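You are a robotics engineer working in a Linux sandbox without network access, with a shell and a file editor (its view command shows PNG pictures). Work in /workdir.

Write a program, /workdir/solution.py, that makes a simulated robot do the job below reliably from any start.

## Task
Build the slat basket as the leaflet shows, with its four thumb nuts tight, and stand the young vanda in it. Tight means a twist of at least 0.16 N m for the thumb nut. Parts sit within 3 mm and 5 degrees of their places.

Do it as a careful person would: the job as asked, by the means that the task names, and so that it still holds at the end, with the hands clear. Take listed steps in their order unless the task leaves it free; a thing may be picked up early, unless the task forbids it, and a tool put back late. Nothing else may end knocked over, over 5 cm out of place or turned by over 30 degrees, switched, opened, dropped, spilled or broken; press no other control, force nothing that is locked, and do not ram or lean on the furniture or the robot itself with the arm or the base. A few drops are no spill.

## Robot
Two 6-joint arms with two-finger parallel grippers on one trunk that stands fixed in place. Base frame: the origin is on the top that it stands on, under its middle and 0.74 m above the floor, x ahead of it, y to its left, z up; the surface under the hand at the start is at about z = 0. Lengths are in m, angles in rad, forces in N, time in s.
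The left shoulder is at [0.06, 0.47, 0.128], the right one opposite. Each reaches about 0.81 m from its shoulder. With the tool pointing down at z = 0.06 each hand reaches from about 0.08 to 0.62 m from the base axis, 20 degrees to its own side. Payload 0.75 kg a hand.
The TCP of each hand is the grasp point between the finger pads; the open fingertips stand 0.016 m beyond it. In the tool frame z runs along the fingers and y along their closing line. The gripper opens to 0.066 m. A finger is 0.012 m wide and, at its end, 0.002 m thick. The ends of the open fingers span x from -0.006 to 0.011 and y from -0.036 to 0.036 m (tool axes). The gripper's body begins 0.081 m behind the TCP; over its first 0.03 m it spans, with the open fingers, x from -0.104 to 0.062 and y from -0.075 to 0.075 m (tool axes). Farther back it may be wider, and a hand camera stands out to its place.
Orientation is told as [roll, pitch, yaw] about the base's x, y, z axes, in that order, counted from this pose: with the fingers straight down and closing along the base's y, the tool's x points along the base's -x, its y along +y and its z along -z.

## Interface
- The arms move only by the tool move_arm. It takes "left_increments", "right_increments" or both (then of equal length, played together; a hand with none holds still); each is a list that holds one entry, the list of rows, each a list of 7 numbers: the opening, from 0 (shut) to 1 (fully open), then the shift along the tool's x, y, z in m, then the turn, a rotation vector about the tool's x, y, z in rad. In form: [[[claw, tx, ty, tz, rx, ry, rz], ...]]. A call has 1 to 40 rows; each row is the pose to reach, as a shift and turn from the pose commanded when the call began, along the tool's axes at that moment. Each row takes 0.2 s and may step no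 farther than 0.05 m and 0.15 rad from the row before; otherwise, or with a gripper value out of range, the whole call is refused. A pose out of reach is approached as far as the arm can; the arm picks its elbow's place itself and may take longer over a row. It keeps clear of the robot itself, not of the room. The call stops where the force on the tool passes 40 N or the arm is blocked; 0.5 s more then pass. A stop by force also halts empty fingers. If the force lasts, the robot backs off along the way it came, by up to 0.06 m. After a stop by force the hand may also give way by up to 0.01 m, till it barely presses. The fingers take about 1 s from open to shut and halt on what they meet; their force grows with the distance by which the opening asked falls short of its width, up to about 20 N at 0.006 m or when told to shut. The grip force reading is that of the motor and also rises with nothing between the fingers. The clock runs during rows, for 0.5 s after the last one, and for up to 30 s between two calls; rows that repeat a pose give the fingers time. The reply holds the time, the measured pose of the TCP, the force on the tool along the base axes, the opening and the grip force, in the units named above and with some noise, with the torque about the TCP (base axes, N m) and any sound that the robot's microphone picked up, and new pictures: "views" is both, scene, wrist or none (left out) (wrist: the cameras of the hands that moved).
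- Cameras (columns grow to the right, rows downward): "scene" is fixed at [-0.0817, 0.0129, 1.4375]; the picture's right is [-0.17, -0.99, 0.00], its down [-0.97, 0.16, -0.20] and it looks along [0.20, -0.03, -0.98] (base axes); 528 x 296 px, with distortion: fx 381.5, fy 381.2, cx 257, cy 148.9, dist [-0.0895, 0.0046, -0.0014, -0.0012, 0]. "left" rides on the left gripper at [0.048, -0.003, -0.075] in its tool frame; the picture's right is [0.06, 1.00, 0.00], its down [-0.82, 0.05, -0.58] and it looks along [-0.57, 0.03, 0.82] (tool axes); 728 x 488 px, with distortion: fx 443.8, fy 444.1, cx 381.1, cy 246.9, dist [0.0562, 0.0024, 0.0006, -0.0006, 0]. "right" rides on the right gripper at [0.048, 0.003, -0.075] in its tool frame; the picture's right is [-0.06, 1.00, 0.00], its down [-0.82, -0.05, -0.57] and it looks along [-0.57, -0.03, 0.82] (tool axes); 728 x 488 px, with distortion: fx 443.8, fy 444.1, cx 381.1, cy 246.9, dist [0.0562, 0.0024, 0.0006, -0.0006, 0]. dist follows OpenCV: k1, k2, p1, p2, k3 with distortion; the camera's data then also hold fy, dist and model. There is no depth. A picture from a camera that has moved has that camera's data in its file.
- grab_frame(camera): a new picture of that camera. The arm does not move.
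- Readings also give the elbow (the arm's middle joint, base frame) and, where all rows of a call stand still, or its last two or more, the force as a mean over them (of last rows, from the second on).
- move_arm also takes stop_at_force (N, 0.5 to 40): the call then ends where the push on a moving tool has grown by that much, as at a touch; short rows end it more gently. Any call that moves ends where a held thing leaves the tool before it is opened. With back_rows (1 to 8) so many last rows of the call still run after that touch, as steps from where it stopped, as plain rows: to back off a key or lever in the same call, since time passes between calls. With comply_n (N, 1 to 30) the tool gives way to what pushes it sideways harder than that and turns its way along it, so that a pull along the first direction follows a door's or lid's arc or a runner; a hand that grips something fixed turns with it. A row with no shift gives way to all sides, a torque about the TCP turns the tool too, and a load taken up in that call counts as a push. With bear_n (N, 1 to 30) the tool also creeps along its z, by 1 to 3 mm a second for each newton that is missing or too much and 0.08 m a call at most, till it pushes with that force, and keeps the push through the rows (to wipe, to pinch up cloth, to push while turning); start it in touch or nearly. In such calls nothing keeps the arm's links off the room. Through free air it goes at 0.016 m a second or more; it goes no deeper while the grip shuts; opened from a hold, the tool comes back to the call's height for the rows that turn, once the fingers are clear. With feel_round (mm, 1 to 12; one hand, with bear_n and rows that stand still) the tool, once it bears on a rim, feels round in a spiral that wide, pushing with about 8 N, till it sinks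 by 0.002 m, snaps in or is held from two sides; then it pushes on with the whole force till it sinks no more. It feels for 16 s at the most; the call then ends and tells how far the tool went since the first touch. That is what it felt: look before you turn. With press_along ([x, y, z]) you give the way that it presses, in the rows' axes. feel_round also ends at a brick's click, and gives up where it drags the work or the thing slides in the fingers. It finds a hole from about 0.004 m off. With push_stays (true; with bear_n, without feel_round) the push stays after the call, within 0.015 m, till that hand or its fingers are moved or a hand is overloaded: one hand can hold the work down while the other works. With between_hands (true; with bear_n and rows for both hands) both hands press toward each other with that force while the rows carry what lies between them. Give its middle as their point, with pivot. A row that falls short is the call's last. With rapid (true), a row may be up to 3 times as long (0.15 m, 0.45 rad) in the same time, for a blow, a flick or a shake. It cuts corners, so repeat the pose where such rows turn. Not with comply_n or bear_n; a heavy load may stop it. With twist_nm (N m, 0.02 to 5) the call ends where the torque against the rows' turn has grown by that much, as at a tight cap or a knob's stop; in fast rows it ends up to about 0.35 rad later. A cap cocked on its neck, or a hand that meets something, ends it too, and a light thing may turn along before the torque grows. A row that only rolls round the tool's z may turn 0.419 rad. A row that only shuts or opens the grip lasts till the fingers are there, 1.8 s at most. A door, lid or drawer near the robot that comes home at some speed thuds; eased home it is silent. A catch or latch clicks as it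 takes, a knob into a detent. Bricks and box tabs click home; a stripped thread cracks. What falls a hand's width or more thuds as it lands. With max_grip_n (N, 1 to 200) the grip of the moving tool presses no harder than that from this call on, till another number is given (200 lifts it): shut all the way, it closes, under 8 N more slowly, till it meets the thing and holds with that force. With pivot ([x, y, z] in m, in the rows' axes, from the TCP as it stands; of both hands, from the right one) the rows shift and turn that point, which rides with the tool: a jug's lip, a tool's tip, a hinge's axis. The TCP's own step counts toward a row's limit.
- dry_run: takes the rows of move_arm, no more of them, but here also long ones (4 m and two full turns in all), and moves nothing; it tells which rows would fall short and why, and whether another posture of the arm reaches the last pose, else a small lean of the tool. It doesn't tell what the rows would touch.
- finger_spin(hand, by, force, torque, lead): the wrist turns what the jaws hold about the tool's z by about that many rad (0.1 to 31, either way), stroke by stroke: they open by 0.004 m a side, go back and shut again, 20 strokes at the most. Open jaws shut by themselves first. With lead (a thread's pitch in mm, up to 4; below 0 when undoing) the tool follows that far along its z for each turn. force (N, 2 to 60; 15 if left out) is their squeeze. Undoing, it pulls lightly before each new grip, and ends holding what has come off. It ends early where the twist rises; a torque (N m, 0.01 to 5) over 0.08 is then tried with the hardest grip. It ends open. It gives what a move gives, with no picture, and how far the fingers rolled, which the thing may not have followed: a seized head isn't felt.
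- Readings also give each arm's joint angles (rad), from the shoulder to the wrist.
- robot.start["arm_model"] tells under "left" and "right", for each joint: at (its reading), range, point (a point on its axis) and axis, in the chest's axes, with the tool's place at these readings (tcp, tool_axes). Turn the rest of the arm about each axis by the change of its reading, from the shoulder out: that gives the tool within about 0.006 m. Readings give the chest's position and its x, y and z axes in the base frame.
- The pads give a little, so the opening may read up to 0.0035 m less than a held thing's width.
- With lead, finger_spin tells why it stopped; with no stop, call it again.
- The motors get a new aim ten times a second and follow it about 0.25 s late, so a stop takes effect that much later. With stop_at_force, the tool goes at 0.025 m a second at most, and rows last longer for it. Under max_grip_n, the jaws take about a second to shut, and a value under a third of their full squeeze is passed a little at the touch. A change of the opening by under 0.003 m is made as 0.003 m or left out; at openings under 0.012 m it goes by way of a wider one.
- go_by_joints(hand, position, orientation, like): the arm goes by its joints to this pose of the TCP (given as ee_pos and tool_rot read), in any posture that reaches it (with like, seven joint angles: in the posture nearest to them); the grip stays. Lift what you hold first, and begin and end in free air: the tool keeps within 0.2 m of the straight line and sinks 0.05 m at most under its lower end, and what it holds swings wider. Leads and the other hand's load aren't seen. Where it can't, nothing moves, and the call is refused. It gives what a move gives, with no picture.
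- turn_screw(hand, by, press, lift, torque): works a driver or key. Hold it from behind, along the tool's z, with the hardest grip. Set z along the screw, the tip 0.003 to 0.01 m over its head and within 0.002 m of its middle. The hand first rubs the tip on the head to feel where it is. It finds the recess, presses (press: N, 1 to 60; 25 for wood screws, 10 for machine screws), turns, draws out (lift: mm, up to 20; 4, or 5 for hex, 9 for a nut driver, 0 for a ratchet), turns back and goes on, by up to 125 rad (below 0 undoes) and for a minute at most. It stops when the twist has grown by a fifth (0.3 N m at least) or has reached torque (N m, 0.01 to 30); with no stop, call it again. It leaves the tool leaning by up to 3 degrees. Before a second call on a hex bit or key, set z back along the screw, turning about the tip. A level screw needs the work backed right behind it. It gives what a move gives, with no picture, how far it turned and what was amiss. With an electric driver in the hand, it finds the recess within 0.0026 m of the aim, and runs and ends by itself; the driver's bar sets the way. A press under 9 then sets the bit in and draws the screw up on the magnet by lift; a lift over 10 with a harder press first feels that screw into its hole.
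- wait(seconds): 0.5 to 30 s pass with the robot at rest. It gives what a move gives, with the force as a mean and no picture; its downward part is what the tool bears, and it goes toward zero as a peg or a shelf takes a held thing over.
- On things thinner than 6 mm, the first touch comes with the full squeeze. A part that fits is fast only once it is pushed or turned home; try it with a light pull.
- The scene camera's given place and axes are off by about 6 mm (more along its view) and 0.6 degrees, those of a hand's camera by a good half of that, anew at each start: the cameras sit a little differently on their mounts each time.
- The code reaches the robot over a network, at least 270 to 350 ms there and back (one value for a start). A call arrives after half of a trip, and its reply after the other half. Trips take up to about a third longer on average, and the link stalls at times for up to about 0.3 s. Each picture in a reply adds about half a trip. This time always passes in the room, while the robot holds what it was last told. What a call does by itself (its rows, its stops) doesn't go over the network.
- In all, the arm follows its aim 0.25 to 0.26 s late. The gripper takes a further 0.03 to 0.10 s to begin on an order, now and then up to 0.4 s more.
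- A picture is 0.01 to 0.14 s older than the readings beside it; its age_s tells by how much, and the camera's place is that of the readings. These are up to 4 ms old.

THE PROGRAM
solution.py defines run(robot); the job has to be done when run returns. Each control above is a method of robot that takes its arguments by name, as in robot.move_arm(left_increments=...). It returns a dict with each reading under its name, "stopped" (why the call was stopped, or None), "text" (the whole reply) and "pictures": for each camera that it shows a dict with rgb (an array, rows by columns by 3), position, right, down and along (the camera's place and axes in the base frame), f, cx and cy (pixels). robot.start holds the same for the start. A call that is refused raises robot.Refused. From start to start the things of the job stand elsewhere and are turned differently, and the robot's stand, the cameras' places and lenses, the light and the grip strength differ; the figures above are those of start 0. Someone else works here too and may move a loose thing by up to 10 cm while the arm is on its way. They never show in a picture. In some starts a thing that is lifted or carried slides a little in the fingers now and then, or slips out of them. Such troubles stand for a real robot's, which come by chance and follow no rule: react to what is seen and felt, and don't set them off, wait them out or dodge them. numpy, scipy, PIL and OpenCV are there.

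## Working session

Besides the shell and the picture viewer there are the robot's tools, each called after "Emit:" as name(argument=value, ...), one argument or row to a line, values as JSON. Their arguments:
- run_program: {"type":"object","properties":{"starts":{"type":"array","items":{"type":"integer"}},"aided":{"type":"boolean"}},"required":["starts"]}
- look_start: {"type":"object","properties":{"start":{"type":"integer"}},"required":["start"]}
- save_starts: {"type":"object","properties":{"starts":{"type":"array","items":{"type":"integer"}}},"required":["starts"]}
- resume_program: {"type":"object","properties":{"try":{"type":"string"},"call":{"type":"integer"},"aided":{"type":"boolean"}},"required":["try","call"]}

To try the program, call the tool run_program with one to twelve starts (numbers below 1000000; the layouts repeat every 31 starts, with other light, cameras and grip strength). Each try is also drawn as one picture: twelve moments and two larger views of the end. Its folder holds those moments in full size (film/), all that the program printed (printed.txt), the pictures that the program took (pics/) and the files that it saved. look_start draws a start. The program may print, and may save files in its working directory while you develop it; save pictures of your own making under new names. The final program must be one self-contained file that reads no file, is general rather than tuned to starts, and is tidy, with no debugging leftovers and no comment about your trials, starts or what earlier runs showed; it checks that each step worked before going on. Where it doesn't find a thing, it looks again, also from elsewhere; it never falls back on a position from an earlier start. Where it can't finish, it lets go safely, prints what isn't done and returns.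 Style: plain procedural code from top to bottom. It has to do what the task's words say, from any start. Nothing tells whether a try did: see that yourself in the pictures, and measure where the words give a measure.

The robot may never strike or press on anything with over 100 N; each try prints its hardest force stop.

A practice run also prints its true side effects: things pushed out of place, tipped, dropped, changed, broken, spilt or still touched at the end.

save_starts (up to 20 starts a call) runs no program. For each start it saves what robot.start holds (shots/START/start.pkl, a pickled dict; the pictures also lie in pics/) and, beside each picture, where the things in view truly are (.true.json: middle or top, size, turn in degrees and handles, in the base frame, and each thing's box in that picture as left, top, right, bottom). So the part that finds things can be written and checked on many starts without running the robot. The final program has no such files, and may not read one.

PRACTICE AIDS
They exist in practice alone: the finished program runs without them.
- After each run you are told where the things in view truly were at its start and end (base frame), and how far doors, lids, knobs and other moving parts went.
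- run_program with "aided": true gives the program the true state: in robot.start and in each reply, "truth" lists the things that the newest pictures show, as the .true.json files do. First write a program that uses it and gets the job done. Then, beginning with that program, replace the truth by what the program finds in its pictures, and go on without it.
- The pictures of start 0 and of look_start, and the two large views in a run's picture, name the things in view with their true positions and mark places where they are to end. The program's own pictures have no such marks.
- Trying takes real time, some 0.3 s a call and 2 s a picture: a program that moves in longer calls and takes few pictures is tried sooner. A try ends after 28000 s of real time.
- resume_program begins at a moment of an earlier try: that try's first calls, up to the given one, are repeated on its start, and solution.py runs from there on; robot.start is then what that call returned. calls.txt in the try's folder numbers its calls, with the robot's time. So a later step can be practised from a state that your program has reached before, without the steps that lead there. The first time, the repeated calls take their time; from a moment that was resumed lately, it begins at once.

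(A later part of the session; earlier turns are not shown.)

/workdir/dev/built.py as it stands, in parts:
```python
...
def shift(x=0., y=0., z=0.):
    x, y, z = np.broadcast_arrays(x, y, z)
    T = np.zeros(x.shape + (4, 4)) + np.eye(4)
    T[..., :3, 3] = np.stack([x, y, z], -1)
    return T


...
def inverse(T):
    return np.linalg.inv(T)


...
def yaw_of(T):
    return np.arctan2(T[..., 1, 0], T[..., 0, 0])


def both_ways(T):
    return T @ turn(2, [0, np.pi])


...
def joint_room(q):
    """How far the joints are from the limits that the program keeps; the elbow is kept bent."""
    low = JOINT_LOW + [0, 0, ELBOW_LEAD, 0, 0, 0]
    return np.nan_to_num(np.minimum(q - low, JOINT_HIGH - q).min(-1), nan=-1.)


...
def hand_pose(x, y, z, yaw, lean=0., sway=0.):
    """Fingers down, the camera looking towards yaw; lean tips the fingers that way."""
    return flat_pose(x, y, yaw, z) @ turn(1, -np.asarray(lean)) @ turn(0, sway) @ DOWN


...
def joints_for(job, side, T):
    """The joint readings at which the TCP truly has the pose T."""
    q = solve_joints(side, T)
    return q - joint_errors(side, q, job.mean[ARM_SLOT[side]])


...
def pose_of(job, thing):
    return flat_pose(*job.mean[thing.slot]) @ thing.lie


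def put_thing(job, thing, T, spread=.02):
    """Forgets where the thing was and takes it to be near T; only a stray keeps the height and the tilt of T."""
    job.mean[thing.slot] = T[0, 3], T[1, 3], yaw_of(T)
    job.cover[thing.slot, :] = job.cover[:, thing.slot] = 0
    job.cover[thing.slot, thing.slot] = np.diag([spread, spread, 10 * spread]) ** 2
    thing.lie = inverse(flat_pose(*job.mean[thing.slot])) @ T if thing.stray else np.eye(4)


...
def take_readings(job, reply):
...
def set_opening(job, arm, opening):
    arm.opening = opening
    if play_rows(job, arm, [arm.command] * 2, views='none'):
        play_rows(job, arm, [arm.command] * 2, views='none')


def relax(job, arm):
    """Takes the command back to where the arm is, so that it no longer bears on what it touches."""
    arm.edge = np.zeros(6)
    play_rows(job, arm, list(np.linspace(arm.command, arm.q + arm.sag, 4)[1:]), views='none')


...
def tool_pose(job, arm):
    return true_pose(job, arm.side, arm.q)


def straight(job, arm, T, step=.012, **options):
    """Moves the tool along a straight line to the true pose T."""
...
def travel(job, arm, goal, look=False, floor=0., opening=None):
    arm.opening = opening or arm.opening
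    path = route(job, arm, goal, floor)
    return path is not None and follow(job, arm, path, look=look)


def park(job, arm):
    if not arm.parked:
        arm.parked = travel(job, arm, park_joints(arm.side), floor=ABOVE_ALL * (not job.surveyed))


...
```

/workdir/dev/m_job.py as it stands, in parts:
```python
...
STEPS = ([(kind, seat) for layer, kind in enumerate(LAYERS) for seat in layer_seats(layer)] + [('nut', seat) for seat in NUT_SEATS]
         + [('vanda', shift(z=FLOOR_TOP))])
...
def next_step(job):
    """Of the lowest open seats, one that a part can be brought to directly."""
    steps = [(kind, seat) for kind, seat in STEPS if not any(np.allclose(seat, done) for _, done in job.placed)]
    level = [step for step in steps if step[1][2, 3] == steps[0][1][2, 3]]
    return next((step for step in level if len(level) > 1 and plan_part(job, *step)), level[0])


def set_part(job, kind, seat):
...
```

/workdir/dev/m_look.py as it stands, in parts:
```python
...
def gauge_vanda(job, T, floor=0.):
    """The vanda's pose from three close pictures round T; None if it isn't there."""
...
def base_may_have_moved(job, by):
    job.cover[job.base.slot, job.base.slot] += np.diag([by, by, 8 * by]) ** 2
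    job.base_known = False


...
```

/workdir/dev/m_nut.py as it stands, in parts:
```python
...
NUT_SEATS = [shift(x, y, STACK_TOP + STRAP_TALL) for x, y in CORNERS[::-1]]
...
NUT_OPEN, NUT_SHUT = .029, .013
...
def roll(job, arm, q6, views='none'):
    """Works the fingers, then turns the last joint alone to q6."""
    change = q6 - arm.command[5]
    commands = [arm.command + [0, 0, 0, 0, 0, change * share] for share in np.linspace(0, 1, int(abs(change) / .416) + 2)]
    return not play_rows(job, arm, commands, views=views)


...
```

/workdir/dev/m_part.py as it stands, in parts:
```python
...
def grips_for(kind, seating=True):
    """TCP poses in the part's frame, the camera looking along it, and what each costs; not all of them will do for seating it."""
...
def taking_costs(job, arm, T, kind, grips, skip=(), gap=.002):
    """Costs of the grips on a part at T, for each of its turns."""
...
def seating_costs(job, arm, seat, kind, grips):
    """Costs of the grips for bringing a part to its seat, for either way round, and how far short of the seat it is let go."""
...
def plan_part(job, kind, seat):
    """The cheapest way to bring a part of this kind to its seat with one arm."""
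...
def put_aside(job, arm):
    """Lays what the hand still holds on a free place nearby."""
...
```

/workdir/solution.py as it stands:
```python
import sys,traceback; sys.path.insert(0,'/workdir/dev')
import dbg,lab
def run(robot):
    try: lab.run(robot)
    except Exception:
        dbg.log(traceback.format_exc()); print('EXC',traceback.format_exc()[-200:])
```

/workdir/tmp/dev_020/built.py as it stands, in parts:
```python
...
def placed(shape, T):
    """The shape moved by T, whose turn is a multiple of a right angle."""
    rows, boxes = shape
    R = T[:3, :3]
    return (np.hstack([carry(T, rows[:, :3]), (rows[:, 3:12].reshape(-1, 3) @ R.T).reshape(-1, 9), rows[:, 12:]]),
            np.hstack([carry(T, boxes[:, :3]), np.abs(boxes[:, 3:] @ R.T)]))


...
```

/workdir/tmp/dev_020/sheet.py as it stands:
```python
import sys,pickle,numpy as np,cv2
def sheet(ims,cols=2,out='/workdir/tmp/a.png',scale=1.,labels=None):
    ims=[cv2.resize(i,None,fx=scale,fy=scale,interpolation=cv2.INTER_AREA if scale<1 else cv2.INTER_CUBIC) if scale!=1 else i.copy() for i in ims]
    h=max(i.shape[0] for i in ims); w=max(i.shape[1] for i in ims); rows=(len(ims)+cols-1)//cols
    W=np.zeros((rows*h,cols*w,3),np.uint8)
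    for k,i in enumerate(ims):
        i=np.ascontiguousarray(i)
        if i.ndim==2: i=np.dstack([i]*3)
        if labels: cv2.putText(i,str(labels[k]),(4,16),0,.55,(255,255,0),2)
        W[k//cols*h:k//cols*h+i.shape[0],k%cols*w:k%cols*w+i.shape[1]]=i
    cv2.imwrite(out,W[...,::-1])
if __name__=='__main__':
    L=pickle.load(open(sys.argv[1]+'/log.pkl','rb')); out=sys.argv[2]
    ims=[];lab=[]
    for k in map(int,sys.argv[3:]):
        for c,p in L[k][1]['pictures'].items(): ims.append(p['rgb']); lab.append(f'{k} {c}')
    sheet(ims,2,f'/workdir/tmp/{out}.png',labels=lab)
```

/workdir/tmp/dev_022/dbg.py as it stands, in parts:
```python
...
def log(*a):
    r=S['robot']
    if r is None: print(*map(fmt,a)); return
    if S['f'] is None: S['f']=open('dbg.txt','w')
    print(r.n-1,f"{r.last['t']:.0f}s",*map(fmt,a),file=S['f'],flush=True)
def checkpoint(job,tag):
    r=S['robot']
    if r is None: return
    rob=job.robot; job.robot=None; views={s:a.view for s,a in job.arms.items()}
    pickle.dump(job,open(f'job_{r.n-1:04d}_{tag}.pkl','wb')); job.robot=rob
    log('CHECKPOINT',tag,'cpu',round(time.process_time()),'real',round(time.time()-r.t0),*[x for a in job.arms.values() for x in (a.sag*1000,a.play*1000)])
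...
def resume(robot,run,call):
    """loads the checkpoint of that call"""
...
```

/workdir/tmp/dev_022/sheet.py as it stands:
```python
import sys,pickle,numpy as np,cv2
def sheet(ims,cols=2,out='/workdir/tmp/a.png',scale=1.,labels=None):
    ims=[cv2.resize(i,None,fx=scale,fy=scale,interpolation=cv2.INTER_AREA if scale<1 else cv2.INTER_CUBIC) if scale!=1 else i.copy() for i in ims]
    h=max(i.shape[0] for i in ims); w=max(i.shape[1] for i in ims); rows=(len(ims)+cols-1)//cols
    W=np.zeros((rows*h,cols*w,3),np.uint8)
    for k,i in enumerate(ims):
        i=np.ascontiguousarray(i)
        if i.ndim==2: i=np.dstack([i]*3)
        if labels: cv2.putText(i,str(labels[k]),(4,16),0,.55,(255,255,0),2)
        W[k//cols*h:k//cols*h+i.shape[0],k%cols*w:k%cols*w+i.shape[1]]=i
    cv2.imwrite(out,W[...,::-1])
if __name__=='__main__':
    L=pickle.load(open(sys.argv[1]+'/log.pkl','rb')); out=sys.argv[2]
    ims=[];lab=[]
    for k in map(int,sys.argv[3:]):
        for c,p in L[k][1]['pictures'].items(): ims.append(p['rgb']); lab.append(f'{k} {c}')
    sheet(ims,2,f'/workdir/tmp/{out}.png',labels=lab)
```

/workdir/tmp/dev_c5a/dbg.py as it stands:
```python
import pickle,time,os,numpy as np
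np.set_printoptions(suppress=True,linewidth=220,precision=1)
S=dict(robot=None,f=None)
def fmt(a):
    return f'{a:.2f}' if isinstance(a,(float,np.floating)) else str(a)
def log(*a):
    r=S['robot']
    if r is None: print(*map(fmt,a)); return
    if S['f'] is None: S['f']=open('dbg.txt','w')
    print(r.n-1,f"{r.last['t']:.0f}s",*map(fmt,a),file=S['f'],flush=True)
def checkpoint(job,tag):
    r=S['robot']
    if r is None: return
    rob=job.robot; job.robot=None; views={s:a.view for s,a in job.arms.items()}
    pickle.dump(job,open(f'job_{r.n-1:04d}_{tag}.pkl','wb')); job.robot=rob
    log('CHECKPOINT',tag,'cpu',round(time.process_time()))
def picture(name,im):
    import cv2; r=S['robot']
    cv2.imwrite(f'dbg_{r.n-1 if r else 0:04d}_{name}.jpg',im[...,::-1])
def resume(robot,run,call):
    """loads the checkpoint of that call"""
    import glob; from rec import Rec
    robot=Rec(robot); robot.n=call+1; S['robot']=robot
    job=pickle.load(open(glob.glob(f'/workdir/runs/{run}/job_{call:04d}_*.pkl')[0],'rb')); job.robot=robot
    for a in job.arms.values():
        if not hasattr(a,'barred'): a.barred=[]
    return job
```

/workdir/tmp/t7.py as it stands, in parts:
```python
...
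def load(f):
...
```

View /workdir/runs/023_start0/film.png

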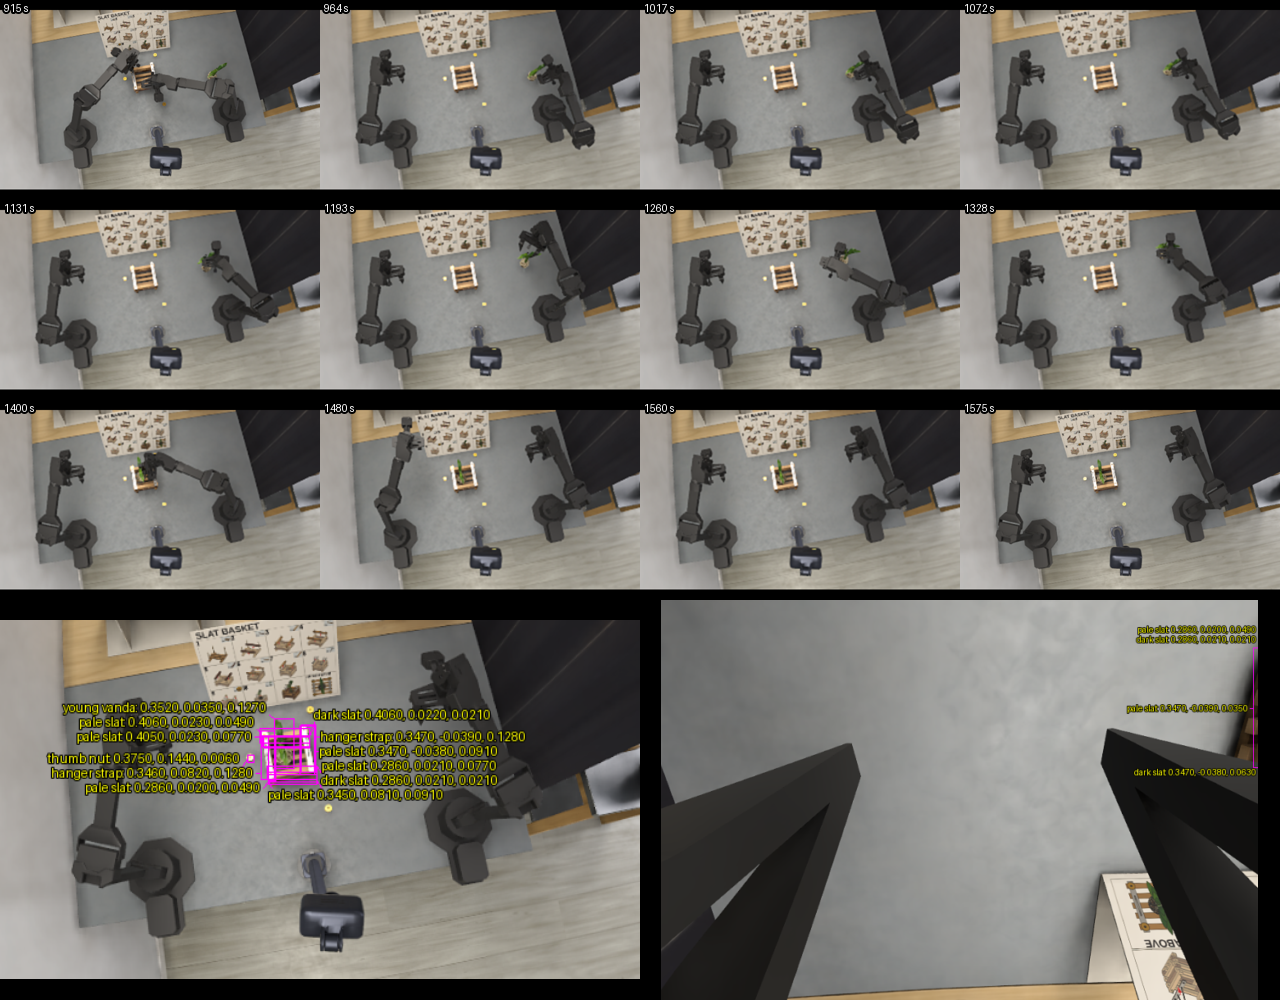

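```bash
cd /workdir && ls runs/023_start0 | head -80; cat dev/ds.py; python3 dev/ds.py 023_start0 a vandacheck
```

```text
calls.txt
dbg.txt
dbg_0396_basket.jpg
dbg_0400_vanda0.jpg
dbg_0400_vanda1.jpg
dbg_0400_vanda2.jpg
dbg_0401_vandacheck.jpg
dbg_0414_vanda0.jpg
dbg_0414_vanda1.jpg
dbg_0414_vanda2.jpg
dbg_0415_vandacheck.jpg
dbg_0428_vanda0.jpg
dbg_0428_vanda1.jpg
dbg_0428_vanda2.jpg
dbg_0429_vandacheck.jpg
dbg_0442_vanda0.jpg
dbg_0442_vanda1.jpg
dbg_0442_vanda2.jpg
dbg_0443_vandacheck.jpg
dbg_0457_vanda0.jpg
dbg_0457_vanda1.jpg
dbg_0457_vanda2.jpg
dbg_0458_vandacheck.jpg
dbg_0470_vanda0.jpg
dbg_0470_vanda1.jpg
dbg_0470_vanda2.jpg
dbg_0471_vandacheck.jpg
dbg_0483_vanda0.jpg
dbg_0483_vanda1.jpg
dbg_0483_vanda2.jpg
dbg_0484_vandacheck.jpg
dbg_0496_vanda0.jpg
dbg_0496_vanda1.jpg
dbg_0496_vanda2.jpg
dbg_0497_vandacheck.jpg
dbg_0510_vanda0.jpg
dbg_0510_vanda1.jpg
dbg_0510_vanda2.jpg
dbg_0511_vandacheck.jpg
dbg_0526_basket.jpg
dbg_0527_basket.jpg
dbg_0529_basket.jpg
dbg_0529_vanda0.jpg
dbg_0529_vanda1.jpg
dbg_0529_vanda2.jpg
dbg_0531_vandacheck.jpg
film
film.png
job_0394_a.pkl
job_0396_b.pkl
job_0557_c.pkl
log.pkl
pics
printed.txt
solution.py
# sheet of debug pictures: ds.py run out pattern...
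import sys,glob,cv2; sys.path.insert(0,'/workdir/dev')
from sheet import sheet
fs=[f for p in sys.argv[3:] for f in sorted(glob.glob(f'/workdir/runs/{sys.argv[1]}/dbg_*{p}*.jpg'))]
ims=[cv2.imread(f)[...,::-1].copy() for f in fs]
sheet(ims,2 if len(ims)<=4 else 3,f'/workdir/tmp/{sys.argv[2]}.png',labels=[f.split('dbg_')[1][:-4] for f in fs],scale=1 if len(ims)<=4 else .7)
```

View /workdir/tmp/a.png

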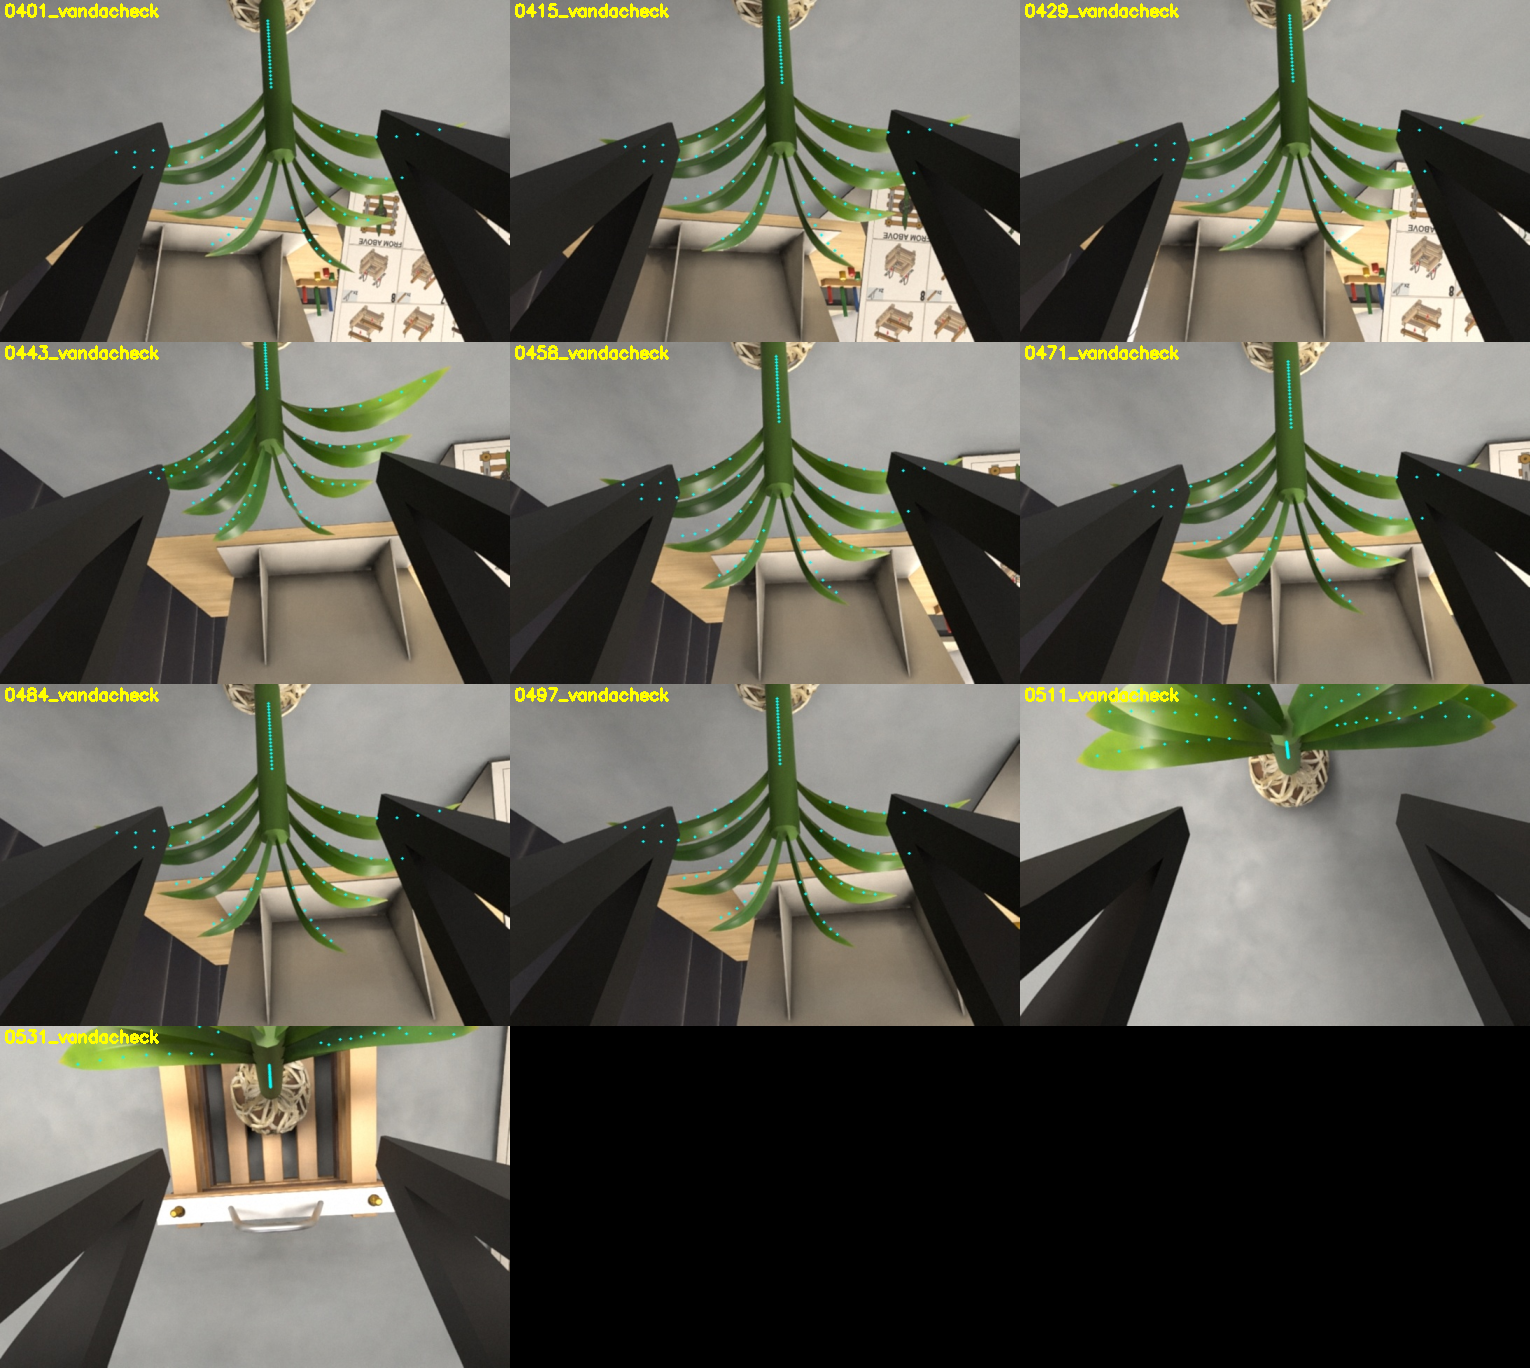

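```bash
cd /workdir && ls runs; grep -l -i vanda runs/*/solution.py runs/*/printed.txt 2>/dev/null; ls tmp | head -100
```

```text
003_start1
004_start0
005_start0
006_start0
006_start2
007_start0
007_start1
007_start12
007_start13
007_start2
007_start3
007_start4
007_start5
007_start6
007_start7
007_start8
007_start9
008_start0
009_start0
010_start0
011_start0
011_start13
011_start2
011_start3
011_start5
011_start7
012_start7
013_start7
014_start7
015_start7
016_start7
017_start7
018_start7
019_start7
020_start0
020_start13
020_start2
020_start3
020_start7
020_start8
021_start0
022_start0
023_start0
runs/010_start0/solution.py
F.npy
Ts.pkl
a.png
b.png
ba.py
c.png
cal0.pkl
cal12.pkl
cal13.pkl
cal2.pkl
cal3.pkl
cal4.pkl
cal5.pkl
cal7.pkl
cal8.pkl
cal9.pkl
d.png
dev_020
dev_022
dev_c5a
e.png
ed.py
fing.py
fing2.py
fr.py
job0.pkl
job12.pkl
job13.pkl
job2.pkl
job3.pkl
job4.pkl
job5.pkl
job7.pkl
job8.pkl
job9.pkl
k.py
k2.py
k3.py
lay.py
ma.txt
mb.txt
mock.py
mock2.py
ns.pkl
o1
o2
r1.txt
r2.txt
st.py
t.py
t1.py
t10.py
t11.py
t12.py
t2.py
t20.py
t21.py
t22.py
t23.py
t24.py
t3.py
t30.py
t31.py
t32.py
t4.py
t5.py
t6.py
t7.py
t8.py
t9.py
top.txt
vanda.pkl
vtruth.pkl
```

```bash
cd /workdir && cat runs/010_start0/solution.py | head -120; head -60 runs/010_start0/printed.txt; ls runs/010_start0; cat runs/010_start0/dbg.txt 2>/dev/null | cut -c1-220 | head -80
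```

```text
import sys,traceback; sys.path.insert(0,'/workdir/dev')
import dbg
from m_job import *
def run(robot):
    job=dbg.resume(robot,'009_start0',27); V=[]
    L,R=job.arms['left'],job.arms['right']
    def snap(tag,arm): V.append((tag,arm.view,camera_of(job,arm.view),tool_pose(job,other_arm(job,arm)))); log(tag)
    try:
        van=[t for t in job.things if t.kind=='vanda'][0]; P=[]
        for k in range(4):
            if look_at(job,R,carry(pose_of(job,van),BALLS['vanda'][:,:3]),.3,leans=(.5,1.1),unlike=P,haste=0.01) is not None: P.append(tool_pose(job,R)); snap('vanda',R)
        park(job,R)
        for tag,pts in (('foot',chain((.06,.47,0),(.06,.47,.2),.01)[:,:3]),('mast',chain((0,0,0),(0,0,.2),.01)[:,:3]),('leaflet',chain((.55,.24,0),(.66,.24,.25),.01)[:,:3])):
            P=[]
            for k in range(2):
                if look_at(job,L,pts,.3,leans=(.3,1.),unlike=P,haste=0.01) is not None: P.append(tool_pose(job,L)); snap(tag,L)
        park(job,L)
        travel(job,R,joints_for(job,'right',hand_pose(.25,-.16,.33,np.pi/2,.85)))
        for yaw,o in ((0,.066),(0,.029),(-np.pi/4,.029),(-np.pi/2,.029),(np.pi/2,.029)):
            travel(job,L,joints_for(job,'left',hand_pose(.25,.13,.27,yaw)),opening=o); set_opening(job,R,FULL_OPEN,True); snap('hand',R)
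    except Exception:
        dbg.log(traceback.format_exc()); print('EXC',traceback.format_exc()[-200:])
    import pickle; job.robot=None; pickle.dump((job,V),open('views.pkl','wb'))
calls.txt
dbg.txt
film
film.png
log.pkl
pics
printed.txt
solution.py
views.pkl
28 113s vanda
29 118s vanda
30 126s vanda
30 126s NO ROUTE right [ 1.9  0.2  2.3 -0.7  1.6  2.8]
32 139s vanda
34 151s foot
34 151s NO ROUTE left [ 2.6 -0.4  2.1 -0.1  1.8 -2.7]
35 157s foot
36 161s mast
37 170s mast
38 175s leaflet
39 181s leaflet
43 194s hand
45 196s hand
47 201s hand
49 205s hand
51 214s hand
```

```bash
cd /workdir && cat tmp/t7.py | head -30; cat > tmp/t33.py <<'EOF'
import sys; sys.path.insert(0,'/workdir/dev')
from m_job import *
import pickle
job=pickle.load(open('/workdir/runs/023_start0/job_0396_b.pkl','rb'))
print(pose_of(job,job.base)[:2,3],yaw_of(pose_of(job,job.base)))
grips,extra=grips_for('nut')
for t in job.things: 
    print(t.kind,pose_of(job,t)[:3,3]*1000,pose_of(job,t)[2,2],t.tries)
    if t.kind=='nut':
        for arm in job.arms.values(): print(arm.side,taking_costs(job,arm,pose_of(job,t),'nut',grips,[t]).ravel())
for seat in NUT_SEATS:
    for arm in job.arms.values():
        print(seat[:2,3]*1000,arm.side,seating_costs(job,arm,seat,'nut',grips)[0].ravel())
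EOF
python3 tmp/t33.py
```

```text
import sys; sys.path.insert(0,'dev')
import pickle,numpy as np,time,glob
from m_job import *
def load(f):
    j=pickle.load(open(f,'rb'))
    for a in j.arms.values():
        if not hasattr(a,'barred'): a.barred=[]
    for k,v in dict(last_place={},stuck=False,vanda_tries=0,base_known=True).items():
        if not hasattr(j,k): setattr(j,k,v)
    for t in j.things:
        if not hasattr(t,'lie'): t.lie=np.eye(4); t.stray=False
    return j
if __name__=='__main__':
  j=load('runs/020_start7/job_0242_p11.pkl')
  print('base',j.mean[j.base.slot]*1000,'leaflet',(j.room[:2,3]+j.leaflet)*1000)
  for t in j.things: print(t.kind,j.mean[t.slot]*1000)
  t=[t for t in j.things if t.kind=='pale'][0]
  grips,_=grips_for('pale',False)
  for arm in j.arms.values():
    poses=((pose_of(j,t)@turns_of('pale'))[:,None]@grips).reshape(-1,4,4)
    q=joints_for(j,arm.side,shift(z=np.array([0,.0225,.045]))[:,None]@poses); room=joint_room(q).min(0); able=room>.06
    print(arm.side,able.sum())
    if not able.any(): continue
    sets={'leaflet':j.leaflet_balls,'rest':room_balls(j,[t])[len(FIXTURES)+len(j.leaflet_balls):]}
    g={k:clearance(j,arm.side,q[:,able].reshape(-1,6),hand_solids(.029),b,-.01).reshape(3,-1).min(0) for k,b in sets.items()}
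    best=np.argsort(-np.minimum(g['leaflet'],g['rest']))[:6]
    for b in best: print(poses[able][b][:3,3]*1000,poses[able][b][:3,2]*100,g['leaflet'][b]*1000,g['rest'][b]*1000,room[able][b])
[0.3 0. ] 0.012736548831060691
base [346.   21.8   0. ] 1.0 0
nut [502.2 -72.6   0. ] 1.0 0
left [inf inf inf inf inf inf inf inf inf inf inf inf inf inf inf inf]
right [inf inf inf inf inf inf inf inf inf inf inf inf inf inf inf inf]
nut [168.8 -73.8   0. ] 1.0 0
left [0.1 0.  0.  0.  inf inf 0.  0.  0.  0.  0.1 0.1 0.1 0.1 0.1 0.1]
right [0.1 0.  0.  0.  0.  0.  0.  0.  0.  0.  0.  inf inf 0.  0.  0. ]
nut [373.7 144.8   0. ] 1.0 0
left [inf inf inf inf inf inf inf inf inf inf inf inf inf inf inf inf]
right [inf inf inf inf inf inf inf inf inf inf inf inf inf inf inf inf]
vanda [ 292. -405.    0.] 1.0 0
[60. 60.] left [ 1. inf]
[60. 60.] right [inf inf]
[ 60. -60.] left [inf inf]
[ 60. -60.] right [1.9 inf]
[-60.  60.] left [ 0. inf]
[-60.  60.] right [inf inf]
[-60. -60.] left [1.1 2. ]
[-60. -60.] right [0. 2.]
```

```bash
cd /workdir && cat >> tmp/t33.py <<'EOF'
print(len(job.placed),[ (k,s[:3,3]*1000) for k,s in job.placed[-3:]])
print(next_step(job))
for seat in NUT_SEATS: print(plan_part(job,'nut',seat) is not None)
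EOF
python3 tmp/t33.py | tail -12
```

```text
[-60.  60.] right [inf inf]
[-60. -60.] left [1.1 2. ]
[-60. -60.] right [0. 2.]
15 [('strap', array([  0., -60.,  97.])), ('strap', array([ 0., 60., 97.])), ('nut', array([ 60.,  60., 100.]))]
('strap', array([[ 1. ,  0. ,  0. ,  0. ],
       [ 0. ,  1. ,  0. , -0.1],
       [ 0. ,  0. ,  1. ,  0.1],
       [ 0. ,  0. ,  0. ,  1. ]]))
True
True
True
True
```

```bash
cd /workdir && cat > dev/lab.py <<'EOF'
from m_job import *
import dbg,exp,m_nut,m_move
def truth(job,names=('nut','strap','vanda'),low=.06):
    T=job.robot.last.get('truth') or []
    T=T if isinstance(T,list) else T.get('things',[])
    return [(t['name'][:6],np.array(t['centre'])*1000,t['yaw'],t['tilt']) for t in T if any(n in t['name'] for n in names) and t['centre'][2]>low]
def run(robot):
    job=dbg.resume(robot,'020_start0',389); take_readings(job,job.robot.start)
    for t in job.things:
        if t.kind=='vanda': t.stray=True; van=t
    arm=job.arms['left']; middle=arm.q[5]-.88; holder=job.arms['right']
    arm.opening=NUT_OPEN; roll(job,arm,middle)
    relax(job,holder); straight(job,holder,shift(z=.04)@tool_pose(job,holder),.008,free=False)
    set_opening(job,arm,NUT_OPEN); straight(job,arm,shift(z=.03)@tool_pose(job,arm)); base_may_have_moved(job,.003)
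    job.placed=STEPS[:15]
    R=holder
    V=gauge_vanda(job,pose_of(job,van))
    way=min(both_ways(V),key=lambda W: -joint_room(joints_for(job,'right',W@hand_pose(0,0,np.array([.24,.1]),0))).min())
    log('room',joint_room(joints_for(job,'right',way@hand_pose(0,0,np.array([.24,.1]),0))))
    travel(job,R,joints_for(job,'right',way@hand_pose(0,0,.24,0)),opening=FULL_OPEN)
    for x,zs in ((0,(.21,.195,.18,.165,.15,.135,.12,.105)),(.045,(.2,.18,.16,.14,.12)),(.075,(.17,.15,.13))):
        straight(job,R,way@hand_pose(x,0,.23,0)@shift(x=-.0035),.02)
        for z in zs:
            straight(job,R,way@hand_pose(x,0,z,0)@shift(x=-.0035),.012,look=True); a=truth(job,('vanda',)); f=R.force
            set_opening(job,R,0.); w=R.width
            set_opening(job,R,.05)
            log('probe',x,z,'width',w*1000,'at',(inverse(way)@tool_pose(job,R))[:3,3]*1000,a,f)
        straight(job,R,way@hand_pose(x,0,.23,0),.02)
    put_thing(job,van,gauge_vanda(job,pose_of(job,van)))
    checkpoint(job,'a')
    ok=set_part(job,*next_step(job)); log('NUT2',ok,truth(job))
    checkpoint(job,'b')
    for arm in job.arms.values(): put_aside(job,arm); park(job,arm)
EOF
```

```text
(no output)
```

Emit:
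resume_program(
  try="020_start0",
  call=389,
  aided=true,
)

```text
start 0: the program ran to its end; ended at 1266 s after 139 calls; force stops 1, the hardest at 48 N; side effects: none; picture: runs/024_start0/film.png
truly, at the start (base frame, m): dark slat middle [0.456, -0.209, 0.007], turned -1.0 degrees; dark slat middle [0.429, -0.162, 0.007], turned -1.0 degrees; pale slat middle [0.45, 0.315, 0.007], turned 154.0 degrees; pale slat middle [0.275, 0.216, 0.007], turned 0.0 degrees; pale slat middle [0.337, -0.1, 0.007], turned -16.0 degrees; pale slat middle [0.263, -0.154, 0.007], turned -1.0 degrees; dark slat middle [0.447, 0.196, 0.007], turned -7.0 degrees; dark slat middle [0.221, 0.398, 0.007], turned -175.0 degrees; pale slat middle [0.107, 0.175, 0.007], turned 157.0 degrees; pale slat middle [0.23, -0.295, 0.007], turned 178.0 degrees; pale slat middle [0.214, -0.197, 0.007], turned -3.0 degrees; pale slat middle [0.24, 0.256, 0.007], turned 1.0 degrees; hanger strap middle [0.288, 0.316, 0.03], turned -8.0 degrees; hanger strap middle [0.262, -0.249, 0.03], turned 175.0 degrees; young vanda middle [0.295, -0.412, 0.1], turned -68.0 degrees; thumb nut middle [0.375, 0.144, 0.006], turned -80.0 degrees
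truly, at the end (base frame, m): dark slat middle [0.35, -0.036, 0.063], turned 1.0 degrees; dark slat middle [0.288, 0.022, 0.021], turned -89.0 degrees; pale slat middle [0.407, 0.026, 0.077], turned 92.0 degrees; pale slat middle [0.408, 0.025, 0.049], turned 91.0 degrees; pale slat middle [0.288, 0.022, 0.077], turned -89.0 degrees; pale slat middle [0.288, 0.022, 0.049], turned -89.0 degrees; dark slat middle [0.408, 0.025, 0.021], turned -89.0 degrees; dark slat middle [0.346, 0.084, 0.063], turned -179.0 degrees; pale slat middle [0.346, 0.083, 0.091], turned -178.0 degrees; pale slat middle [0.349, -0.036, 0.091], turned -178.0 degrees; pale slat middle [0.349, -0.037, 0.035], turned 1.0 degrees; pale slat middle [0.346, 0.083, 0.035], turned 1.0 degrees; hanger strap middle [0.347, 0.084, 0.128], turned 2.0 degrees; hanger strap middle [0.349, -0.037, 0.127], turned 1.0 degrees; young vanda middle [0.267, -0.4, 0.1], turned -42.0 degrees; thumb nut middle [0.375, 0.144, 0.006], turned -80.0 degrees
```

```bash
cd /workdir && cut -c1-260 runs/024_start0/dbg.txt; cat runs/024_start0/printed.txt
```

```text
398 948s gauge vanda 3 2.78 [ 291.5 -406.8    0. ] -66.94 [  0.   0. 100.]
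398 948s room [0.5 0.7]
403 960s probe 0 0.21 width 0.00 at [  2.8   0.4 208.9] [('young ', array([ 295., -412.,  100.]), -68.0, 0)] [3.9 0.6 2.7]
406 965s probe 0 0.20 width 13.60 at [  3.1   1.  193.6] [('young ', array([ 295., -412.,  100.]), -68.0, 0)] [-0.1  0.3  3.2]
409 971s probe 0 0.18 width 13.60 at [  4.4   0.1 178.6] [('young ', array([ 295., -412.,  100.]), -68.0, 0)] [1.1 0.  3.6]
412 976s probe 0 0.17 width 11.80 at [  2.6   0.  163.2] [('young ', array([ 295., -413.,  100.]), -70.0, 0)] [-0.2  1.4  4. ]
415 982s probe 0 0.15 width 12.20 at [  2.9   0.3 148.3] [('young ', array([ 295., -413.,  100.]), -70.0, 0)] [0.5 1.  3.7]
418 987s probe 0 0.14 width 12.50 at [  5.7   1.  133.7] [('young ', array([ 295., -413.,  100.]), -70.0, 0)] [ 0.3 -0.3  4.6]
421 994s probe 0 0.12 width 12.80 at [  2.1   0.6 118.7] [('young ', array([ 295., -413.,  100.]), -70.0, 0)] [-0.2  0.6  3.6]
423 997s STOPPED stopped in row 1 (right hand): the force on the tool passed its limit at 48 N (the readings are from after the stop); the commanded pose is now the measured one M [12. -8.  1.] lead [ 3.2  7.7 22.9 -5.7 -8.3  5.1] []
426 1002s probe 0 0.10 width 12.80 at [  4.2   2.2 117.5] [('young ', array([ 296., -411.,  100.]), -70.0, 1)] [ 3.   1.1 32.7]
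431 1012s probe 0.04 0.20 width 0.00 at [ 48.1  -2.6 195.8] [('young ', array([ 299., -412.,  100.]), -69.0, 0)] [0.3 0.2 3.9]
434 1017s probe 0.04 0.18 width 3.20 at [ 47.9  -0.4 178.5] [('young ', array([ 299., -412.,  100.]), -69.0, 0)] [ 2.8 -0.4  3.8]
437 1023s probe 0.04 0.16 width 14.80 at [ 47.5  -0.8 158.6] [('young ', array([ 296., -413.,  100.]), -73.0, 0)] [0.6 1.  4.1]
440 1028s probe 0.04 0.14 width 9.70 at [ 48.6  -0.8 138.5] [('young ', array([ 272., -418.,  100.]), -47.0, 0)] [-0.1  0.1  4.3]
443 1034s probe 0.04 0.12 width 4.90 at [ 48.3  -0.7 118.2] [('young ', array([ 270., -410.,  100.]), -39.0, 0)] [1.  0.2 4.7]
448 1044s probe 0.07 0.17 width 0.00 at [ 81.1  -0.9 168. ] [('young ', array([ 267., -400.,  100.]), -42.0, 0)] [ 0.8 -0.1  4. ]
451 1050s probe 0.07 0.15 width 0.00 at [ 77.3  -0.5 148.1] [('young ', array([ 267., -400.,  100.]), -42.0, 0)] [-0.1 -0.7  3.9]
454 1056s probe 0.07 0.13 width 0.00 at [ 78.9  -0.5 127.9] [('young ', array([ 267., -400.,  100.]), -42.0, 0)] [2.4 0.4 3.5]
458 1072s gauge vanda 3 2.17 [ 260.6 -394.5    0. ] -42.32 [  0.   0. 100.]
458 1072s CHECKPOINT a cpu 2 real 143 [ -0.9 -12.5 -14.1   0.2   5.    0.5] [2.5 9.7 9.3 4.  5.2 2.5] [  0.2 -10.6  -7.8   1.1   2.7   0.7] [1.7 6.  7.4 3.4 3.6 2.4]
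459 1076s basket fit 1134 0.79 [ 0.2 -2.1 -0.5 -0.9 -4.4  3.2]
459 1076s PLAN nut 15 right 9 1.87 grip [ 1.5  0.  18.5] axis [   0.    0. -100.] drop 0.00
460 1082s take right nut 9 True [  0.1   0.1 -20. ]
463 1088s lowered [ 0.7 -0.4 -1.1]
464 1089s gripped 20.50
465 1091s held 44 0.95 [ 0.4  0.   0.2 -1.   0.6  0. ] 1
466 1096s held 44 0.93 [-0.   0.1  0.   1.1  1.  -0. ] 1
466 1096s basket fit 171 0.84 [  0.6  -0.2  -0.6   4.7 -13.7   4.4]
466 1096s   aim [-1.7 -0.7] [ 0.3 -0. ]
467 1098s     change [ 0.   0.   0.  -4.2 -7.6  0. ] got [ 0.3  2.8 -2.2 -6.2 -7.4  1.7]
467 1098s   aim [0.4 0.1] [-0.3 -0.2]
468 1100s   sink 17.13 got 10.62 lead [ -2.2   1.7 -16.3  -1.7   7.3   2.2] [0.8 1.6 4. ]
469 1101s   sink 4.55 got 7.75 lead [-2.5 -5.   4.1 -2.4 -8.3  2.2] [-11.9 -15.    0.7]
470 1102s   sink 2.87 got -1.42 lead [-2.7  2.7 -1.  -1.4 -3.7  1.9] [ 5.9  9.  15.6]
471 1103s held 44 0.95 [ 0.4 -0.  -0.5  0.2  1.3 -0. ] 1
471 1103s basket fit 154 0.82 [  0.8   0.    0.    1.7 -12.3   8.3]
471 1103s engage -4.75 [0.2 0.6] [ 5.5  8.  15.1]
472 1106s press plan left -0.69 1385 spot [-60.   25.   83.5] axis [ 0.3  0.  -1. ] gap 37.16
476 1122s lowered [-0.1 -1.2  1.5]
477 1124s pressed lever [   0.  -481.6 -310.1   54.6  -17.7    0. ] cmd [  0.   26.8  17.2 -13.7  13.5   0. ] got [ 0.8 -0.2  1.6 -2.9 -1.8 -3.4] F [ 0.5 -3.9  9.3] [-0.7 -0.8 20.3] tip [-0.2  0.1 -0.5]
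478 1125s   centre [-1.   1.5  0.1] 0.92 nut [ 60.3 -59.4 105.9]
479 1133s strokes 3.62 w 20.50 F [ 0.3 -0.3 21.9]
480 1135s   centre [-1.4  1.4  2. ] 0.89 nut [ 61.2 -59.  105.2]
481 1143s strokes 5.20 w 20.60 F [ 0.  -0.3 23.2]
482 1145s   centre [-1.2  1.8  2.9] 0.93 nut [ 61.2 -58.6 105. ]
484 1154s strokes 6.49 w 20.50 F [-0.2 -0.6 22.3]
485 1156s   centre [-1.6  1.  -5.6] 0.91 nut [ 61.1 -58.3 104.2]
487 1159s   centre [-1.5  1.5 -3.1] 0.92 nut [ 61.1 -58.3 103.8]
489 1162s   centre [-1.7  1.6 -0.6] 0.95 nut [ 61.  -58.1 104.1]
490 1170s strokes 5.45 w 20.50 F [-0.1  0.2 22.9]
491 1172s   centre [-1.5  1.6  2.7] 0.90 nut [ 60.6 -58.6 103.6]
493 1181s strokes 6.87 w 20.60 F [ 0.   0.2 22. ]
494 1183s   centre [-1.1  0.7  4.4] 0.89 nut [ 60.8 -58.8 103.2]
496 1186s   centre [-0.3  0.8  2.1] 0.89 nut [ 60.8 -58.8 103. ]
497 1194s strokes 5.50 w 20.60 F [ 0.   0.5 21.5]
498 1196s   centre [-1.   1.5 -2.9] 0.90 nut [ 60.9 -58.7 102.4]
500 1198s   centre [-1.3  1.7 -1. ] 0.88 nut [ 61.  -58.4 102.2]
501 1206s strokes 7.75 w 20.50 F [-0.5 -0.2 22.1]
502 1208s   centre [-1.8  0.9  3.9] 0.94 nut [ 61.  -58.5 102.4]
504 1211s   centre [-1.4  1.3  2.8] 0.92 nut [ 61.  -58.3 101.7]
506 1220s strokes 5.35 w 20.50 F [ 0.1 -1.1 21.6]
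507 1222s   centre [-1.4  1.1 -1.7] 0.87 nut [ 61.2 -58.4 101.3]
510 1227s stroke False 5.50 [0.7 0. ] w 20.60 F [-0.3  0.8 22.9]
511 1229s   centre [-1.6  1.2 -1.8] 0.92 nut [ 61.8 -57.2 100.9]
514 1234s stroke False 5.50 [ 0.7 13.5] w 20.50 F [-1.   0.8 24. ]
515 1236s   centre [-0.6  0.8  1.5] 0.89 nut [ 62.1 -57.2 100.7]
520 1244s stroke True 5.50 [ 9.1 14.3 20.2 25.5 22.6] w 20.60 F [-0.1 -0.6 22. ]
521 1245s basket followed [1.1 2. ] 0.34
527 1262s basket fit 983 0.80 [-0.3  0.2 -0.4  8.8 -0.2 -0.7]
527 1262s verify 64 0.98 [-0.3 -0.3  1.8  0.1 -0.5 -0. ] base [346.7  24.7  25.8]
527 1262s NUT True [-0.3 -0.3  1.8]
527 1262s NUT2 True [('hanger', array([347.,  84., 128.]), 2.0, 0), ('hanger', array([349., -37., 127.]), 1.0, 0), ('young ', array([ 267., -400.,  100.]), -42.0, 0)]
527 1262s CHECKPOINT b cpu 9 real 700 [ -2.5 -14.  -11.8   1.5   7.7   3.6] [3.4 8.1 9.5 3.5 4.5 2. ] [ -1.7 -18.2 -13.1   0.1  -0.7  -2.5] [ 1.4 11.2  8.8  3.4  2.2  2. ]
```

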